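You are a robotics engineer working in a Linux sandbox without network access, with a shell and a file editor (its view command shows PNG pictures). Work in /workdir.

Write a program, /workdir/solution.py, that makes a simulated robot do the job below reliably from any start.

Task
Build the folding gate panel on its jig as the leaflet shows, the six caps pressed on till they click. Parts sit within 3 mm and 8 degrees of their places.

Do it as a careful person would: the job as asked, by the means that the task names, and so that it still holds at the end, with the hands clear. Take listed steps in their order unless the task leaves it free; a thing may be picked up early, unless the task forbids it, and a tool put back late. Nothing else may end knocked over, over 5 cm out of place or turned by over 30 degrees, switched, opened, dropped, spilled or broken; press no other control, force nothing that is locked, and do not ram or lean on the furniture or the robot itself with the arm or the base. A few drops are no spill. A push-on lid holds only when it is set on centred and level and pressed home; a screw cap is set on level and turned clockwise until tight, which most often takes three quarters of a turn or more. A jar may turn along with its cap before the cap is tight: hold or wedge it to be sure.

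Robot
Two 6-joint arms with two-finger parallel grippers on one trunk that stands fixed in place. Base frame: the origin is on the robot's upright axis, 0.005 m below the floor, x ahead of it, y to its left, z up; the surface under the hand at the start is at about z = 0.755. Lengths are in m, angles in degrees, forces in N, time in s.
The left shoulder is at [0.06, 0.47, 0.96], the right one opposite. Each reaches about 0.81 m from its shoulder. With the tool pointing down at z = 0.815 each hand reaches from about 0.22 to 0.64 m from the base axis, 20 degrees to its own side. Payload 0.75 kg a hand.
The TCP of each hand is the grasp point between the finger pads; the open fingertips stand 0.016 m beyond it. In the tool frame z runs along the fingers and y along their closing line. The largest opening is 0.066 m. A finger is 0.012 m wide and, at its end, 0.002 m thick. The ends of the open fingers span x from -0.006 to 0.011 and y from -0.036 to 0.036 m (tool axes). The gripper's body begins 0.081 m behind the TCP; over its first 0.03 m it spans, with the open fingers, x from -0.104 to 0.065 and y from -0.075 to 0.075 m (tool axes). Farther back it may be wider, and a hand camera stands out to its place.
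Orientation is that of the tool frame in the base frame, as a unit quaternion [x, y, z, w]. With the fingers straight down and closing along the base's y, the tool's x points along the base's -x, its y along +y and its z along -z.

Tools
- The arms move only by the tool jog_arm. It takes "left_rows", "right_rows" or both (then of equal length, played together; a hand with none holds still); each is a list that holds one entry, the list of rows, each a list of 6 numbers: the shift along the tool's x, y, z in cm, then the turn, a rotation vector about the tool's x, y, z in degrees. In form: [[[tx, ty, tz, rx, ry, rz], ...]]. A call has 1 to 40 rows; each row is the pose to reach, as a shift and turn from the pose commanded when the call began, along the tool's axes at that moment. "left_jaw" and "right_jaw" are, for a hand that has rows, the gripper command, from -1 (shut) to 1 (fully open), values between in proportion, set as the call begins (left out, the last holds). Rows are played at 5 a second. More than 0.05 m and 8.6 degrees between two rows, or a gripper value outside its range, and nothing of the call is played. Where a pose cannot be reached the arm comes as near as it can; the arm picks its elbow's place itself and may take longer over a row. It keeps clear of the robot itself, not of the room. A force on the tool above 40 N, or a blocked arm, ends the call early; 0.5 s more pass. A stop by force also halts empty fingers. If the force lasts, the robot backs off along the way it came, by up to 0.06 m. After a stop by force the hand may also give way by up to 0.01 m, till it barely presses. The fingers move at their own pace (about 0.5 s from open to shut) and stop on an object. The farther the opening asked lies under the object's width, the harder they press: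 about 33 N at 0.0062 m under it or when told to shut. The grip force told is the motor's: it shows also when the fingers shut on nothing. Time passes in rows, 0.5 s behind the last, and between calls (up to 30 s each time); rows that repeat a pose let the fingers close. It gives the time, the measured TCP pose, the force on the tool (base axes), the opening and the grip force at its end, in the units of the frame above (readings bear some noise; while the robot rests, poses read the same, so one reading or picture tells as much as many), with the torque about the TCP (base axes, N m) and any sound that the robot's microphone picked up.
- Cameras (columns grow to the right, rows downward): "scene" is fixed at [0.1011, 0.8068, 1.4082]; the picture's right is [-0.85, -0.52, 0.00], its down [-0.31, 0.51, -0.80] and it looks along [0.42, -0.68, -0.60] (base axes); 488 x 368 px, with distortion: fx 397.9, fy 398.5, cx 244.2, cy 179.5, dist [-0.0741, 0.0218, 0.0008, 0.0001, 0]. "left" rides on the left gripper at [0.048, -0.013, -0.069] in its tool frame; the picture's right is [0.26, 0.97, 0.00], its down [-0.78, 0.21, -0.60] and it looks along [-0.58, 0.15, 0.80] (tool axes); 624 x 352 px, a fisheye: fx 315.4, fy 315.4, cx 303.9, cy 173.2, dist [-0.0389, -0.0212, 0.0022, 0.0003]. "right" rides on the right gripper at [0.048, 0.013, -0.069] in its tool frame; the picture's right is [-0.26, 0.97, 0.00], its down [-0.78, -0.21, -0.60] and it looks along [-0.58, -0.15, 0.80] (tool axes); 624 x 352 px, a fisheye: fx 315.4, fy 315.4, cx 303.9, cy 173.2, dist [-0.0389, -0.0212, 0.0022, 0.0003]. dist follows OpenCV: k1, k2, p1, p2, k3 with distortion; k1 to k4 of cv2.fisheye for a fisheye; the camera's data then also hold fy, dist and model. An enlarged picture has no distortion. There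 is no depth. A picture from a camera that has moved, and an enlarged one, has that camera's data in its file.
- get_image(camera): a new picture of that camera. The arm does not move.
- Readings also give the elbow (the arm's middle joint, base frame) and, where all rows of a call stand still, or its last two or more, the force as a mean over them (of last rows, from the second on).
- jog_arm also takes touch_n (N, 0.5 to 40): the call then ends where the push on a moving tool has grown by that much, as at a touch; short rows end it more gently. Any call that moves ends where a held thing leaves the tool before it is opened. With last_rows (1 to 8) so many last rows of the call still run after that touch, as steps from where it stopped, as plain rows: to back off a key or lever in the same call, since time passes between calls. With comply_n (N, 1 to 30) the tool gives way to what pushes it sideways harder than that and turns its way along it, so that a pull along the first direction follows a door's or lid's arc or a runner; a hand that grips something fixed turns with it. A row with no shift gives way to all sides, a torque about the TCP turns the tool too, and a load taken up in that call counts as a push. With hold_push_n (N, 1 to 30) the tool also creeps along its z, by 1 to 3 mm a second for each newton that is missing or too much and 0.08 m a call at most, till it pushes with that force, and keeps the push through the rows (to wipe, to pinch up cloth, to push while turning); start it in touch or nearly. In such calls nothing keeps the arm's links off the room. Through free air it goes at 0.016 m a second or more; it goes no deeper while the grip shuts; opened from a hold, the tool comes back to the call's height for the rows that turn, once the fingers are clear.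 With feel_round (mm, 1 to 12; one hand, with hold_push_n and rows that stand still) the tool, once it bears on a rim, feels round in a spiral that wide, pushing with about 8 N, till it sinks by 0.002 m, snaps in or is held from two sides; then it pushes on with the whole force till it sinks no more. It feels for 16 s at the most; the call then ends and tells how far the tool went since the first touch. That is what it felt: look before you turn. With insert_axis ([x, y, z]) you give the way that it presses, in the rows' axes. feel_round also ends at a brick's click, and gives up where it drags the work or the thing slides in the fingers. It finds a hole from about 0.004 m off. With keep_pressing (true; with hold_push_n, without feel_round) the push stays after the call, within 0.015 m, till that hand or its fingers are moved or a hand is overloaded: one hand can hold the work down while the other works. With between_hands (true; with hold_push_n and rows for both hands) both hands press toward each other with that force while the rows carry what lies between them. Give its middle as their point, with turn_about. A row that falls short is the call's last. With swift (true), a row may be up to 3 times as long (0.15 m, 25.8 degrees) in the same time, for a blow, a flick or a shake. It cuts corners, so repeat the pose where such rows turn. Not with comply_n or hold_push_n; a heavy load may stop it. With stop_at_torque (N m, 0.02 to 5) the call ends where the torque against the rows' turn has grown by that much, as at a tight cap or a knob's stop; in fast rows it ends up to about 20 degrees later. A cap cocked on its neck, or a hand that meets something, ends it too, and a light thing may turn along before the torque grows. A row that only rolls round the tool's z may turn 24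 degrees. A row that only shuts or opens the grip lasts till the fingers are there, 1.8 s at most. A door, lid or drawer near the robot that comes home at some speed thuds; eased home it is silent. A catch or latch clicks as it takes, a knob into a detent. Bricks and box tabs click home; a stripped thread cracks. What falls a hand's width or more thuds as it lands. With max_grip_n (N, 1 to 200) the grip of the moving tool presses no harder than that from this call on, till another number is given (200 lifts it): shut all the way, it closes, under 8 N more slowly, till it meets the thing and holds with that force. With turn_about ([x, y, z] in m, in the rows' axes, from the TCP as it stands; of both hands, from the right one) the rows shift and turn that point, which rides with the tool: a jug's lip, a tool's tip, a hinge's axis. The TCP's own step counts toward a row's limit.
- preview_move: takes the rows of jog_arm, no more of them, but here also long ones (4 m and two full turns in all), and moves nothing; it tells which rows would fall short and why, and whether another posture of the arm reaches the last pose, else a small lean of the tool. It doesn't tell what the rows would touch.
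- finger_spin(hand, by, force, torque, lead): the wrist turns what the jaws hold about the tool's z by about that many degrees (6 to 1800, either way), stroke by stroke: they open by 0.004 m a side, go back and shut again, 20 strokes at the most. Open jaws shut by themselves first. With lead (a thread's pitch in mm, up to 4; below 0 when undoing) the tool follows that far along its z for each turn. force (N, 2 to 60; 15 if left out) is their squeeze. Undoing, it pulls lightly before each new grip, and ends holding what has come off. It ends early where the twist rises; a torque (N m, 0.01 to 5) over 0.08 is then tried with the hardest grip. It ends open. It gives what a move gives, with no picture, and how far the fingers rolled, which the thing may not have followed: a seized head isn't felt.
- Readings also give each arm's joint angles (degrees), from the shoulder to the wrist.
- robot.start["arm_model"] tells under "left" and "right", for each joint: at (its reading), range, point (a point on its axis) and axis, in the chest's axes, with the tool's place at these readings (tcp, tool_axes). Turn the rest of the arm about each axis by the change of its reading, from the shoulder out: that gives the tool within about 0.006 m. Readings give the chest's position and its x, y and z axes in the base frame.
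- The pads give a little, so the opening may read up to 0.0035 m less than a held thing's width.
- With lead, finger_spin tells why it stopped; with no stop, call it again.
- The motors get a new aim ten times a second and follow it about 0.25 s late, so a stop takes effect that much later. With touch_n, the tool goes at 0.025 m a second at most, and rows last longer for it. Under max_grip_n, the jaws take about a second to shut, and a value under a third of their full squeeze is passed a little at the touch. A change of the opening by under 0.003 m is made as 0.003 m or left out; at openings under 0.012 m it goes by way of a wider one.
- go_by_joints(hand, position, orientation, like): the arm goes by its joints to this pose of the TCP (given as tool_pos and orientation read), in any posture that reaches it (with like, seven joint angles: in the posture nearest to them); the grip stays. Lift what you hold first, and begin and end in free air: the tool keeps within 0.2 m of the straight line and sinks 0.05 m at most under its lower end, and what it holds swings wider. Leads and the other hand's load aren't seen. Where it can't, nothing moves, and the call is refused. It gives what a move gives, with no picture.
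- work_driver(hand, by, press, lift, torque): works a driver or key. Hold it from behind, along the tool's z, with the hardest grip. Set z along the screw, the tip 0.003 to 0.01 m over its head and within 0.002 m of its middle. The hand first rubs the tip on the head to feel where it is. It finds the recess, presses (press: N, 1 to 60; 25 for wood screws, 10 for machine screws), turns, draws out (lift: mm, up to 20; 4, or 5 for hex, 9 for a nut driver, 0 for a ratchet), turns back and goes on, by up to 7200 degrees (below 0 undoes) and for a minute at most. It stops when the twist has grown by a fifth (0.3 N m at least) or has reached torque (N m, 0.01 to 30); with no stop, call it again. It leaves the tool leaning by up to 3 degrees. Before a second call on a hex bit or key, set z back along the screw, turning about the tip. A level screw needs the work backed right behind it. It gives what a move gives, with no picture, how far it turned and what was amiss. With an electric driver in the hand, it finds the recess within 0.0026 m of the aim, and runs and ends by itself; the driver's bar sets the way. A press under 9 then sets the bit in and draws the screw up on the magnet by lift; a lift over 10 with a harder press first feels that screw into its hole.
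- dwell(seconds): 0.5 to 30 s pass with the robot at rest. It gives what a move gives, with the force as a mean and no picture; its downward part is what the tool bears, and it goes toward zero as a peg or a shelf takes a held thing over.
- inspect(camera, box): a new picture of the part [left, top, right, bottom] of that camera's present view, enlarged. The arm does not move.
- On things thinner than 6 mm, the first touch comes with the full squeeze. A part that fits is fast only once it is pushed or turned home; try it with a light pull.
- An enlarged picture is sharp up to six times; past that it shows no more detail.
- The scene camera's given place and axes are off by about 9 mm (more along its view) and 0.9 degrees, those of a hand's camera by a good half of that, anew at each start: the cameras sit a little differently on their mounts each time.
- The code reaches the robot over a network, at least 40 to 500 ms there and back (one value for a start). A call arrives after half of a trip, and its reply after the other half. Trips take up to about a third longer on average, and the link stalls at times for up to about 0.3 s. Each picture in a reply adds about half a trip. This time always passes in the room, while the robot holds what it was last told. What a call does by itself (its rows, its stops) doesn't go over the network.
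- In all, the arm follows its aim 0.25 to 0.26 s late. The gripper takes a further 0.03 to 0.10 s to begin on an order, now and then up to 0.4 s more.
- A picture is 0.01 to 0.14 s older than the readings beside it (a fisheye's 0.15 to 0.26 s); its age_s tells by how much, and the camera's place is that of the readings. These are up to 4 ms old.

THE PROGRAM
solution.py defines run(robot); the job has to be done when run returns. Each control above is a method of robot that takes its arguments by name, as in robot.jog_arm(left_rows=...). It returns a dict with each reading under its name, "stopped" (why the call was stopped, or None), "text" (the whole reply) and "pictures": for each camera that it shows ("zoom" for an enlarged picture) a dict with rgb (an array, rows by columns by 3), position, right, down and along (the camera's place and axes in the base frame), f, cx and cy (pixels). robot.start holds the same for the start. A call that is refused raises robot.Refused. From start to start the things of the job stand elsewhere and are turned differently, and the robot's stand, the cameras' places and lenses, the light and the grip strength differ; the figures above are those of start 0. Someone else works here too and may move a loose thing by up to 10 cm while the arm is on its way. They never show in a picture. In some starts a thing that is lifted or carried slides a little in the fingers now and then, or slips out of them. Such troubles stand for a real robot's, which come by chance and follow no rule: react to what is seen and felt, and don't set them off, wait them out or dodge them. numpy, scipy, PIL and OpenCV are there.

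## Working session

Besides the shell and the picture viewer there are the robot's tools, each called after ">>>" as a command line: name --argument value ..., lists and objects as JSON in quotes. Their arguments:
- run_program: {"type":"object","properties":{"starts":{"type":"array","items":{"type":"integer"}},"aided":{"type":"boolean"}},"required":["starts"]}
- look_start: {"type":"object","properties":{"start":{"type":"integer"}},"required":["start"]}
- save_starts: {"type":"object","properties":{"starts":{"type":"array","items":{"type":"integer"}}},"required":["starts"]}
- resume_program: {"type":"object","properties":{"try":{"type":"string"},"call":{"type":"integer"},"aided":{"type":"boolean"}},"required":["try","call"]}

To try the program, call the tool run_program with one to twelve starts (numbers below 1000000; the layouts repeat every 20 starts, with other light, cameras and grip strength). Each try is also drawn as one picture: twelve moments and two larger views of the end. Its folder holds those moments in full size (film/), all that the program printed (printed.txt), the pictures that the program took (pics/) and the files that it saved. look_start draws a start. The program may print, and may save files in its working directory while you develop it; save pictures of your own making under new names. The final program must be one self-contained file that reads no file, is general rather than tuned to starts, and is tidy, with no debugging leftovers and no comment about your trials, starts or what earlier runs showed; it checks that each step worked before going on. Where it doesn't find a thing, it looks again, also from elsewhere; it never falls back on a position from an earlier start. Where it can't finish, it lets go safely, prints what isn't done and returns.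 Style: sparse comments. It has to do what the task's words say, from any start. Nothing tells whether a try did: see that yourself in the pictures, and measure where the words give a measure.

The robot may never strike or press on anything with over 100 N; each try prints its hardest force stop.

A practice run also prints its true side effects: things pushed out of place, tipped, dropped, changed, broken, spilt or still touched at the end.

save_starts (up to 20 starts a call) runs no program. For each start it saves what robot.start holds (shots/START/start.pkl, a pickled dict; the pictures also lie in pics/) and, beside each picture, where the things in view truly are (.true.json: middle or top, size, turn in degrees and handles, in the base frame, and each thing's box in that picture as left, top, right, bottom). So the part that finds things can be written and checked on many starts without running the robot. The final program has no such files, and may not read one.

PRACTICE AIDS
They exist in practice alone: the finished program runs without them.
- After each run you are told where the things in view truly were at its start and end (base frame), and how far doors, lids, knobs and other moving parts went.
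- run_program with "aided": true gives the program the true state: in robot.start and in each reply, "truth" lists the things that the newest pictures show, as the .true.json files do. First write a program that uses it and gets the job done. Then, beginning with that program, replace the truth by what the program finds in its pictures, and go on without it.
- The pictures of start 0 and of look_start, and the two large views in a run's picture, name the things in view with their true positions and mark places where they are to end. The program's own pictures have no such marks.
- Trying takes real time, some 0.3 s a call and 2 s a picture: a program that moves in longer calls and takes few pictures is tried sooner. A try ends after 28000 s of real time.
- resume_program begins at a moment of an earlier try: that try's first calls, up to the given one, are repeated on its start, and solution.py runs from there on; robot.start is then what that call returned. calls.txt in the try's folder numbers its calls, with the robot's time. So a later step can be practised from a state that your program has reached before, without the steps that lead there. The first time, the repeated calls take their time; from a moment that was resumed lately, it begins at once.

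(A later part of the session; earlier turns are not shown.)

```bash
cd /workdir && ls runs | tail -15 && wc -l src/*.py solution.py
```

```text
044_start30017
044_start30018
045_start30018
046_start30004
046_start30015
046_start30017
046_start40001
046_start40005
046_start40006
046_start40007
046_start40008
046_start40009
046_start40014
046_start40016
046_start40019
   310 src/a_geo.py
   239 src/b_vis.py
   317 src/c_arm.py
   489 src/d_map.py
   262 src/e_plan.py
   557 src/f_task.py
  2177 solution.py
  4351 total
```

```bash
cd /workdir && cat src/f_task.py
```

```text
# ---------------------------------------------------------------- the job

# Aims toward the shoulder and across. A part that bears on a pin drifts outward, so they begin on the near side.
SEARCH = np.array([[0.4, 0], [0.9, 0], [0.4, 1.1], [0.4, -1.1], [-0.7, 0], [1.8, 0], [0.4, 0]])
HANDY, FAR = 660.0, 705.0


class Slot:
    """A place in the panel: a nest for a post, or the pins (post, end) that a part goes on."""

    def __init__(self, kind, height, *pins):
        self.kind, self.height, self.pins = kind, height, pins
        self.mouth = NEST_TOP - DECK if kind == 'post' else PIN_TOP - height
        self.part, self.done, self.heard, self.failures = None, False, False, 0

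    def fill(self, part, clicked=False):
        self.part, part.slot, self.done = part, self, self.kind != 'cap' or clicked


def leaflet():
    lower, upper = POST_TOP, POST_TOP + LAYER
    return [[Slot('post', 0.0, (post, 0)) for post in (-1, 1, 0)],
            [Slot('spacer', lower, pin) for pin in ((-1, 1), (1, -1))],
            [Slot('riveted slat', lower, (post, -1), (post + 1, 1)) for post in (-1, 0)],
            [Slot('plain slat', upper, (post, 1), (post + 1, -1)) for post in (-1, 0)],
            [Slot('spacer', upper, pin) for pin in ((-1, -1), (1, 1))],
            [Slot('cap', upper + LAYER, pin) for pin in itertools.product((-1, 0, 1), (-1, 1))]]


def key_points(kind):
    return np.array([[0, -HOLE_Y, 0], [0, HOLE_Y, 0]] if is_bar(kind) else [[0.0, 0, 0]])


def perches(kind, mouth):
    """The ways in which a bar may lie at its seat without being in it."""
    pitches = spin('x', np.array([-mouth, mouth]) / (2 * HOLE_Y))
    return [*raised(pitches, mouth / 2), shift(z=mouth), *on_its_side(kind)]


class Job(Bench):
    def __init__(self, robot):
        super().__init__(robot)
        self.steps, self.drags = leaflet(), []

    def post(self, number):
        return next(slot.part for slot in self.steps[0] if slot.pins[0][0] == number)

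    def pin(self, post, end):
        """The foot of the post under a pin."""
        feet = apply(self.post(post).pose, [[0, -PIN_Y, 0], [0, PIN_Y, 0]])
        return max(feet, key=lambda foot: end * foot @ self.jig.pose[:3, 1])

    def guides(self, slot):
        return [self.post(post) for post, end in slot.pins if end]

    def seat(self, slot):
        if slot.kind == 'post':
            return self.jig.pose @ shift(PITCH * slot.pins[0][0], 0, DECK)
        pins = np.array([self.pin(*pin) for pin in slot.pins])
        along = pins[-1] - pins[0]
        return level(*pins.mean(0)[:2], TABLE_Z + DECK + slot.height, np.arctan2(-along[0], along[1]))

    def find(self, arm, part, doubt):
        before = part.pose
        if not self.follow(arm, part, doubt):
            self.lose(part)
            raise Trouble(f'the {part.kind} is not where it should be')
        if norm(untwist(inv(before) @ part.pose)[3:]) > 20 * DEG:
            raise Trouble(f'the {part.kind} lies another way round')

    def lose(self, part):
        self.bodies.remove(part)
        if part.slot:
            part.slot.part, part.slot.done = None, False
        self.leads.append(part.place[:2])

    def grasp(self, part, arm, grip):
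        kind = part.kind
        for opening in (OPEN, AJAR):
            space = Space(self, part, opening)
            (cost,), (stance,), (lift,) = space.options(arm, part.pose, 'take', grip[None])
            if np.isfinite(cost):
                break
        where = inv(part.pose) @ raised(part.pose @ stance @ grip, lift)

        def goal(height):
            return raised(part.pose @ where, height)
        arm.jaw = 50.0
        self.travel(arm, self.above(arm, goal(0.0), 70))
        self.find(arm, part, 4)
        clear = apply(part.pose, part.solids[0].points)[:, 2].max() - apply(goal(0.0), space.hand)[:, 2].min() + 6
        arm.jaw = opening
        arm.glide(goal(clear), 12, poised=True)
        self.find(arm, part, 2)
        if part.kind != kind:
            raise Trouble('the slat is of the other sort')
        part.failures += 1
        for attempt in range(3):
            if attempt:
                arm.glide(raised(arm.pose(), clear), 6)
            arm.settle(goal(clear), TIPS, 2.5 if opening == OPEN and not attempt else 1.0, 4)
            arm.glide(goal(2.5), 6, poised=True)
            arm.settle(goal(0.0), TIPS, 1.0, 0.8, tries=6)
            if lift > 3 and arm.push < 1.5:
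                # A thin part that lies flat is best taken with the fingertips on its support.
                arm.nudge(arm.best_shift(goal(-1.2), TIPS, 1.0)[0], free=False)
            miss = arm.misses(goal(0.0), TIPS)[0]
            DEV.say('TAKE miss', miss, 'push', arm.push, 'lift', lift)  # DEV
            if norm(miss[:2]) < 2.8 and miss[2] < 2 + attempt:
                break
        else:
            raise Trouble(f'the fingers do not get round the {kind}')
        hold = inv(arm.pose()) @ part.pose @ stance
        arm.set_jaw(0.0, rows=2)
        thin = by_the_pin(grip) or kind == 'spacer' and abs(grip[2, 1]) > 0.5
        if not (1.5 < arm.opening < 8 if thin else 10 < arm.opening < 19):
            self.lose(part)
            raise Trouble(f'the fingers missed the {kind}')
        if kind == 'post' and 10 < arm.opening < 14.2 and not part.toppled:
            self.let_go(arm)
            self.find(arm, part, 2)
            self.sort_post(arm, *arm.views(WIDE), part)
            raise Trouble('the post lies on its side')
        arm.held, arm.width, part.rides = part, arm.opening, True
        arm.hold = shift(y=-apply(hold @ grip, TIPS[0])[1]) @ hold
        part.moves += 1

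    def take(self, part, arm, grip):
        self.grasp(part, arm, grip)
        self.rise(arm, 40.0, 8)
        if not self.follow(arm, part, 2):
            raise Trouble(f'the {part.kind} is not to be made out in the fingers')
        part.failures -= 1

    def above(self, arm, tool, height):
        heights = np.arange(height, 25, -5.0)
        tools = raised(tool, heights)
        return tools[np.minimum(arm.room(tools), 0).argmax()]

    def put(self, arm, seat, mouth=0.0, guides=()):
        """Brings the held part to its seat, where the guides begin to lead it `mouth` mm higher up."""
        part = arm.held
        turns, extra = stances(part.kind)
        tools = seat() @ turns @ inv(arm.hold)
        cost, lifts = Space(self, part).rate(arm, tools, MOST_DROP[family(part.kind)] + 4, spare=2 * DEG)
        best = np.argmin(cost + extra + 0.1 * np.nan_to_num(abs(arm.joints(tools) - arm.q).max(1)))
        if not np.isfinite(cost[best]):
            raise Trouble(f'the {part.kind} cannot be set down as it is held')
        lowest = lifts[best] + SNAP * (part.kind == 'cap' and mouth > 0)
        aside, depth = np.zeros(2), np.clip(mouth - lowest - 1, 5, 8)

        def goal(height):
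            return shift(*aside, height) @ seat() @ turns[best] @ inv(arm.hold), apply(arm.hold, key_points(part.kind))

        def lower(*heights):
            for height in heights + heights[-1:]:
                if arm.push < (5 if part.kind == 'cap' and guides else 2) and arm.misses(*goal(height))[:, 2].min() > 1:
                    arm.nudge(arm.best_shift(*goal(height))[0], free=False)
                    DEV.say('  DOWN %.1f' % height, arm.misses(*goal(height)).ravel(), 'push', arm.push)  # DEV

        def entered():
            self.follow(arm, part, 1)
            DEV.say('SEEN', arm.misses(*goal(mouth)).ravel())  # DEV
            return arm.misses(*goal(mouth))[:, 2].max() < -0.45 * depth

        def slide_in():
            """Slides a post whose one end is in its nest toward that end."""
            nonlocal aside
            misses = arm.misses(*goal(0.0))
            low, high = np.argsort(misses[:, 2])
            if misses[high, 2] - misses[low, 2] < 2:
                return False
            toward = (low - high) * part.pose[:2, 1]
            aside = toward * np.clip((misses[low, :2] + aside) @ toward + 2.5, 1.0, 4.5)
            tool, ends = goal(0.5)
            arm.nudge(arm.best_shift(tool, np.array([ends[high], ends.mean(0)]))[0], free=False)
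            DEV.say('  SLIDE', aside, arm.misses(*goal(0.5)).ravel(), 'push', arm.push)  # DEV
            return True
        approach = goal(0.0)[0]
        ahead = approach[:2, 0] / norm(approach[:2, 0])
        if guides and not is_bar(part.kind) and approach[2, 0] > 0.2:
            approach = shift(*-22 * ahead) @ approach
        self.travel(arm, self.above(arm, approach, 60))
        for guide in guides:
            guide.loosen(3 if not guide.slot else 0.2 if is_bar(part.kind) else 0.6)
        self.follow(arm, part, 1.5)
        if self.jig.astray:
            raise Trouble('the jig is not where it should be')
        DEV.say('  guides', *[untwist(inv(self.jig.pose) @ g.pose)[:2] for g in guides])  # DEV
        arm.clicked = False
        aims = (SEARCH + [0.4 * (not is_bar(part.kind)), 0]) @ spin('z', np.pi + arm.q[0])[:2, :2].T
        for aside in aims - 0.9 * ahead * (part.kind == 'post'):
            top = max(mouth, lifts[best])
            arm.glide(goal(top + 7)[0], 12, poised=True)
            self.follow(arm, part, 1)
            arm.settle(*goal(top + 3), 0.7 if guides else 0.9 if mouth else 2.5)
            DEV.say('SETTLED', arm.misses(*goal(top + 3)).ravel(), 'play %.2f' % (arm.play[0, 1] / DEG))  # DEV
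            if not mouth:
                break
            if not is_bar(part.kind):
                lower(mouth + 0.5)
            lower(mouth - 1.8, mouth - depth)
            if arm.clicked or entered() or not guides and any(slide_in() and entered() for _ in range(3)):
                break
            arm.glide(raised(arm.pose(), 6.0), 6)
        else:
            raise Trouble(f'the {part.kind} does not go on')
        lower(*np.arange(lowest - 0.5, max(mouth - depth - 2, lowest), 6)[::-1])

    def lay(self, arm, pose):
        """Lays the held part down, to be taken again."""
        part = arm.held
        self.put(arm, lambda: pose)
        self.let_go(arm)
        part.pose = pose @ inv(LEANING) if 0.7 < pose[2, 2] < 0.99 else pose
        self.find(arm, part, 2)

    def in_place(self, arm, slot, part, strict=False):
        """Whether a look shows a part at its seat. If not, the part is left where it seemed to be."""
        part.pose = seat = raised(self.seat(slot), SNAP * (part.kind == 'cap' and not slot.done))
        for body in (part, *self.guides(slot)):
            body.loosen(0.6)
        views = arm.views(WIDE, NARROW)
        seen = self.look(arm, 4, views) and max(part.match, self.coloured(arm, views[1], part)) > 0.55
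        off = apply(inv(seat) @ part.pose, key_points(part.kind)) - key_points(part.kind)
        DEV.say('PUT %.2f %.2f/%.0f col %.2f' % (part.match, part.detail, part.edges, self.coloured(arm, views[1], part)), off[:, :2].ravel())  # DEV
        if is_bar(part.kind) and min(part.match, part.detail) < 0.7:
            trials = [Body(part.kind, seat @ pose).loosen(2) for pose in perches(part.kind, slot.mouth)]
            wrong = self.try_out(arm, views, trials, 6, part, lambda body: -0.04 if strict else 0.05)
            if wrong:
                part.pose, part.match = wrong.pose, wrong.match
            if wrong or part.detail < 0.25:
                return False
        return seen and abs(off).max() < 3.5

    def confirm(self, arm, slot, part):
        """Makes sure, if need be from elsewhere, that a part sits where it should."""
        for turn in (None, 0.0, 0.8):
            if turn is not None:
                self.hover(arm, self.seat(slot)[:3, 3], 200, turn)
            if self.in_place(arm, slot, part, strict=not turn):
                return
        if part.slot or part.match < 0.5:
            self.lose(part)
        raise Trouble(f'the {part.kind} does not lie as it should')

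    def let_go(self, arm, opening=OPEN):
        if arm.held:
            arm.held.pose, arm.held.rides = arm.pose() @ arm.hold, False
        arm.held = None
        arm.set_jaw(opening, rows=2)
        self.rise(arm, 45.0, 8)
        arm.set_jaw(50.0)

    def fell_into_place(self, slot):
        """Fills a slot with a loose or lost spacer or cap if a look shows it on that very pin. Tells whether it did."""
        if is_bar(slot.kind) or slot.part:
            return False
        part = Body(slot.kind, self.seat(slot))
        loose = [p for p in self.spare(slot.kind) if not p.toppled and norm((p.place - part.place)[:2]) < 8]
        if loose or slot.failures and self.lacking(slot.kind):
            arm = self.watch(part.place)
            bodies, self.bodies = self.bodies, [body for body in self.bodies if body not in loose] + [part]
            if self.in_place(arm, slot, part):
                slot.fill(part)
            else:
                self.bodies = bodies
        return bool(slot.part)

    def check_beneath(self, slot):
        """Makes sure that a spacer is still there before it is covered."""
        for below in itertools.chain(*self.steps):
            if below.kind == 'spacer' and below.pins[0] in slot.pins and below.height + LAYER == slot.height:
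                self.confirm(self.watch(below.part.place, -0.4), below, below.part)

    def bring_in_reach(self, kind):
        """Fetches a part from farther off than the arms reach. Tells whether it could try."""
        far = sorted((p for p in self.spare(kind) if self.way_in(p.place)[1] > FAR and not p.toppled),
                     key=lambda p: self.way_in(p.place)[1])
        if far and kind == 'post':
            self.rake(far[0])
            return True
        self.daring = 2 * DEG
        return any(self.draw_nearer(board, part.place) for part in far[-1:] for board in self.all('jig', 'tray')
                   if board.bears(part))

    def carry(self, slot):
        """Brings one part to a slot, or a stage nearer to it. One that lies in the way there comes first."""
        spares, seat = self.spare(slot.kind), self.seat(slot)
        spares = [part for part in spares if norm(part.place - seat[:3, 3]) < 25] or spares
        try:
            part, arm, grip, rest = plan(self, spares, seat)
        except NoWay:
            if self.bring_in_reach(slot.kind):
                return
            for part in spares:
                self.lose(part)
            raise
        if arm.seen_at is None:
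            return self.ready(arm)
        if part.toppled and by_the_pin(grip):
            return self.roll_up(part, arm, grip)
        if rest is None:
            self.check_beneath(slot)
        self.take(part, arm, grip)
        if rest is not None:
            return self.lay(arm, rest)
        clicked = False
        for _ in range(3):
            self.put(arm, lambda: self.seat(slot), slot.mouth, self.guides(slot))
            if slot.kind != 'cap':
                break
            clicked, sank = arm.press(arm.hold[:3, 3], 31, 4.5)
            # A cap that binds is set on anew. One that slides up between the fingers is left to the fingertips.
            if arm.clicked or sank > 3.3:
                break
        self.let_go(arm)
        slot.heard = arm.clicked
        if clicked:
            part.pose = self.seat(slot)
        else:
            self.confirm(arm, slot, part)
        slot.fill(part, clicked)
        DEV.say('DONE', slot.kind, slot.pins)  # DEV

    def roll_up(self, post, arm, grip):
        """Tips a fallen post on to its foot by a pin. It is not lifted, since it would swing round that pin."""
        self.grasp(post, arm, grip)
        for pose in rolled(arm.pose() @ arm.hold, np.array([20, 45, 65]) * DEG):
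            arm.glide(raised(pose @ inv(arm.hold), 2.0), 6)
        self.let_go(arm)
        self.lose(post)

    def way_in(self, place):
        """The direction from a place to the nearest shoulder, and how far off that is."""
        way = (SHOULDER[self.nearest_arm(place).hand] - place) * [1, 1, 0]
        return way / norm(way), norm(way)

    def rake(self, post):
        """Draws a post nearer that lies out of reach, with the hole of a slat slipped over its pin."""
        pin = min(([0, y, PIN_TOP - 10] for y in (-PIN_Y, PIN_Y)), key=lambda p: self.way_in(apply(post.pose, p))[1])
        inward, distance = self.way_in(apply(post.pose, pin))
        pull, slats = shift(*inward * np.clip(distance - HANDY, 50, 150)), self.spare('slat')
        if not slats:
            raise Trouble('no slat is at hand to reach the post with')

        def seat(yaw):
            return level(*apply(post.pose, pin), yaw) @ shift(y=HOLE_Y)
        planner = Planner(self, slats[0])
        yaw = min(np.arctan2(-inward[0], inward[1]) + np.arange(-60, 61, 5) * DEG,
                  key=lambda yaw: (planner.costs(seat(yaw), 'fit') + planner.costs(pull @ seat(yaw), 'lay')).min())
        slat, arm, grip, rest = plan(self, slats, seat(yaw))
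        home = slat.pose
        self.take(slat, arm, grip)
        if rest is None:
            self.put(arm, lambda: seat(yaw), 10.0, [post])
            post.pose = pull @ post.pose
            self.lose(post)
            arm.glide(pull @ arm.pose(), 6)
            self.rise(arm, 40.0, 8)
        self.lay(arm, home if rest is None else rest)

    def drag(self, arm, board, where, moved):
        """Slides a board, and all that lies on it, over the table."""
        opening, width, within = (GAPING, 29, 12) if board is self.jig else (OPEN, 11, 5)
        arm.jaw = 50.0
        self.travel(arm, self.above(arm, board.pose @ where, 60))
        if not self.look_over(arm, arm.views(WIDE, NARROW)) or board.astray:
            raise Trouble(f'the {board.kind} is not where it should be')
        arm.jaw = opening
        for goal in raised(board.pose @ where, np.array([opening - 12, 0.0])):
            arm.glide(raised(goal, 2.0), 8, poised=True)
            arm.settle(goal, TIPS, 1.5)
        arm.set_jaw(0.0, rows=2)
        hold = inv(board.pose) @ arm.pose()
        goal = board.pose @ moved @ hold
        try:
            if abs(arm.opening - width) > 3:
                raise Trouble(f'the fingers got no hold on the {board.kind}')
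            arm.glide(goal, 5)
            for _ in range(3):
                DEV.say('  DRAG', arm.misses(goal, TIPS)[0], arm.opening)  # DEV
                if norm(arm.misses(goal, TIPS)[:, :2]) > within:
                    arm.nudge(arm.best_shift(goal, TIPS)[0], free=False)
            arm.glide(arm.pose())
        finally:
            pose = arm.pose() @ inv(hold)
            moved = level(*pose[:2, 3], TABLE_Z, yaw_of(pose)) @ inv(board.pose)
            for body in [body for body in self.bodies if board.bears(body)]:
                body.pose = moved @ body.pose
            self.let_go(arm, opening)
            self.inspect(board.place[:2])

    def move_board(self, board, place, shortfall):
        """Moves a board a little for the sake of the work at a place. Tells whether it did."""
        if any(home.kind == board.kind and norm(home.place - board.place) > 80 for _, _, home in self.drags):
            return False
        arm = self.nearest_arm(place)
        self.ready(arm)
        handle, moved, where = plan_drag(self, arm, board, small_moves(self, board, shortfall))
        self.drags.append((arm, handle, Body(board.kind, board.pose)))
        self.drag(arm, board, where, moved)
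        return True

    def draw_nearer(self, board, place):
        def shortfall(pose):
            return self.way_in(apply(pose @ inv(board.pose), place))[1] - FAR + 15
        return self.way_in(place)[1] > FAR and self.move_board(board, place, shortfall)

    def make_room(self, kind):
        """Moves a board away from a part that has fallen down beside it. Tells whether it did."""
        for board, part in itertools.product(self.all('tray') + [self.jig], self.spare(kind)):
            if -6 < board.beyond(part.place) < 22 and part.place[2] < TABLE_Z + DECK + 2:
                self.lose(part)
                return self.move_board(board, part.place, lambda pose: 45 - Body(board.kind, pose).beyond(part.place))
        return False

    def put_boards_back(self):
        while self.drags:
            arm, handle, home = drag = self.drags.pop()
            for board in self.all(home.kind):
                back = untwist(inv(board.pose) @ motion(board, home) @ board.pose)
                if norm(back[:3]) > 12 and norm(back[3:]) < 45 * DEG:
                    moves = [(handle, raised(twist(share * back), 3.0), 60 * (1 - share)) for share in (1, 0.7, 0.4)]
                    _, moved, where = plan_drag(self, arm, board, moves)
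                    self.drags.append(drag)
                    self.drag(arm, board, where, moved)
                    self.drags.pop()

    def press_home(self, slot):
        """Presses on a cap with the shut fingertips till it clicks."""
        cap = slot.part
        arm, where, point = plan_press(self, cap)

        def goal(height):
            return raised(cap.pose @ where, height), point[None]
        arm.jaw = 50.0
        self.travel(arm, self.above(arm, goal(0.0)[0], 30))
        if not self.in_place(arm, slot, cap):
            return self.confirm(arm, slot, cap)
        arm.jaw = 0.0
        arm.glide(goal(6.0)[0], 6, poised=True)
        arm.settle(*goal(4.0), 1.3, 2.0)
        arm.clicked = slot.heard
        for height in (0.0, -2.5):
            if arm.push < 1.5:
                arm.nudge(arm.best_shift(*goal(height))[0], free=False)
                DEV.say('  DOWN %.1f' % height, arm.misses(*goal(0.0)).ravel(), 'push', arm.push)  # DEV
        heard = arm.clicked
        clicked, sank = arm.press(point, 37.5 if slot.failures < 2 else 48, 7)
        # A click that came without a push counts once the cap has borne a whole push in silence.
        if clicked or heard and sank < 5:
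            slot.done, cap.pose = True, level(*cap.place[:2], self.seat(slot)[2, 3])
        slot.heard = arm.clicked
        self.rise(arm, 45.0, 12)
        arm.jaw = 50.0
        if not slot.done:
            raise Trouble('the cap did not click')

    def lay_down(self, arm):
        """Gets rid of a part after a mishap: at a free place, or else on what lies under it."""
        part = arm.held
        part.failures += 1
        space = Space(self, part)
        try:
            self.rise(arm)
            tools = stances(part.kind)[0] @ inv(arm.hold)
            attitudes = headings(part.kind) @ LEANING if part.kind == 'spacer' else on_its_side(part.kind)
            poses = [pose @ attitude for pose in rests(self, part) for attitude in (np.eye(4), *attitudes)]
            rest = min(poses, default=part.pose, key=lambda pose: space.rate(arm, pose @ tools, 4)[0].min()
                       + norm(pose[:3, 3] - part.place) / 200 + RELAY * (pose[2, 2] < 0.99))
            self.lay(arm, rest)
        finally:
            if arm.holding:
                points = apply(arm.pose(), np.r_[space.hand, apply(arm.hold, part.solids[0].points)])
                arm.glide(raised(arm.pose(), 1 + (space.relief.under(points) - points[:, 2]).max()), 8)
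                self.let_go(arm)
                self.lose(part)

    def empty_hands(self):
        for arm in self.arms:
            part = arm.held
            if arm.holding:
                self.lay_down(arm)
            elif arm.jaw < 50:
                if part:
                    part.pose = arm.pose() @ arm.hold
                    self.lose(part)
                self.let_go(arm)

    def next_slot(self, step):
        """Caps go on the loose spacers first, and far places come while there is room to lay parts down on the way."""
        tray = next(self.all(tray)[0] for tray in TRAYS if step[0].kind in STOCK[tray])
        shoulder = SHOULDER[self.nearest_arm(tray.place).hand]
        loose = [slot.pins for slot in self.steps[-2]]
        return max([slot for slot in step if not slot.done],
                   key=lambda slot: (-(slot.failures // 3), bool(slot.part), slot.pins in loose,
                                     norm(self.seat(slot)[:3, 3] - shoulder)))

    def work_on(self, step):
        self.empty_hands()
        if any(self.fell_into_place(slot) for slot in step):
            return
        if not any(slot.part and not slot.done for slot in step):
            self.survey(step[0].kind)
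        DEV.checkpoint(self)  # DEV
        slot = self.next_slot(step)
        try:
            if slot.failures % 3 == 2 and (self.make_room(slot.kind)
                                           or self.draw_nearer(self.jig, self.seat(slot)[:3, 3])):
                slot.failures += 1
            elif slot.part:
                self.press_home(slot)
            elif not self.fell_into_place(slot):
                self.carry(slot)
        except Trouble:
            slot.failures += 1
            raise

    def build(self):
        """Always works on the first step of the leaflet that is not done."""
        tries, last = [10 + 5 * len(step) for step in self.steps], None
        while to_do := [k for k, step in enumerate(self.steps) if not all(slot.done for slot in step)]:
            step = self.steps[to_do[0]]
            if not tries[to_do[0]]:
                raise Trouble(f'a {step[0].kind} could not be fitted')
            tries[to_do[0]] -= 1
            try:
                self.work_on(step)
            except Trouble as trouble:
                if str(trouble) != last:
                    print(f'Trying again: {trouble}.')
                last = str(trouble)
                DEV.say('TROUBLE', trouble)  # DEV
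                self.mishaps += [arm.pose() for arm in self.arms if arm not in self.parked]

    def withdraw(self):
        parking = [lambda arm=arm: self.park(arm) for arm in self.arms]
        for step in [self.empty_hands, self.put_boards_back] * 4 + [self.empty_hands] + parking:
            try:
                step()
            except Trouble as trouble:
                print(f'While withdrawing: {trouble}.')


def run(robot):
    job = Job(robot)
    try:
        job.build()
    except Trouble as trouble:
        print(f'Giving up: {trouble}.')
    job.withdraw()
    left = [slot.kind for slot in itertools.chain(*job.steps) if not slot.done]
    print('Not fitted: ' + ', '.join(f'{left.count(kind)} x {kind}' for kind in PARTS if kind in left)
          if left else 'The panel is built and all six caps have clicked.')
```

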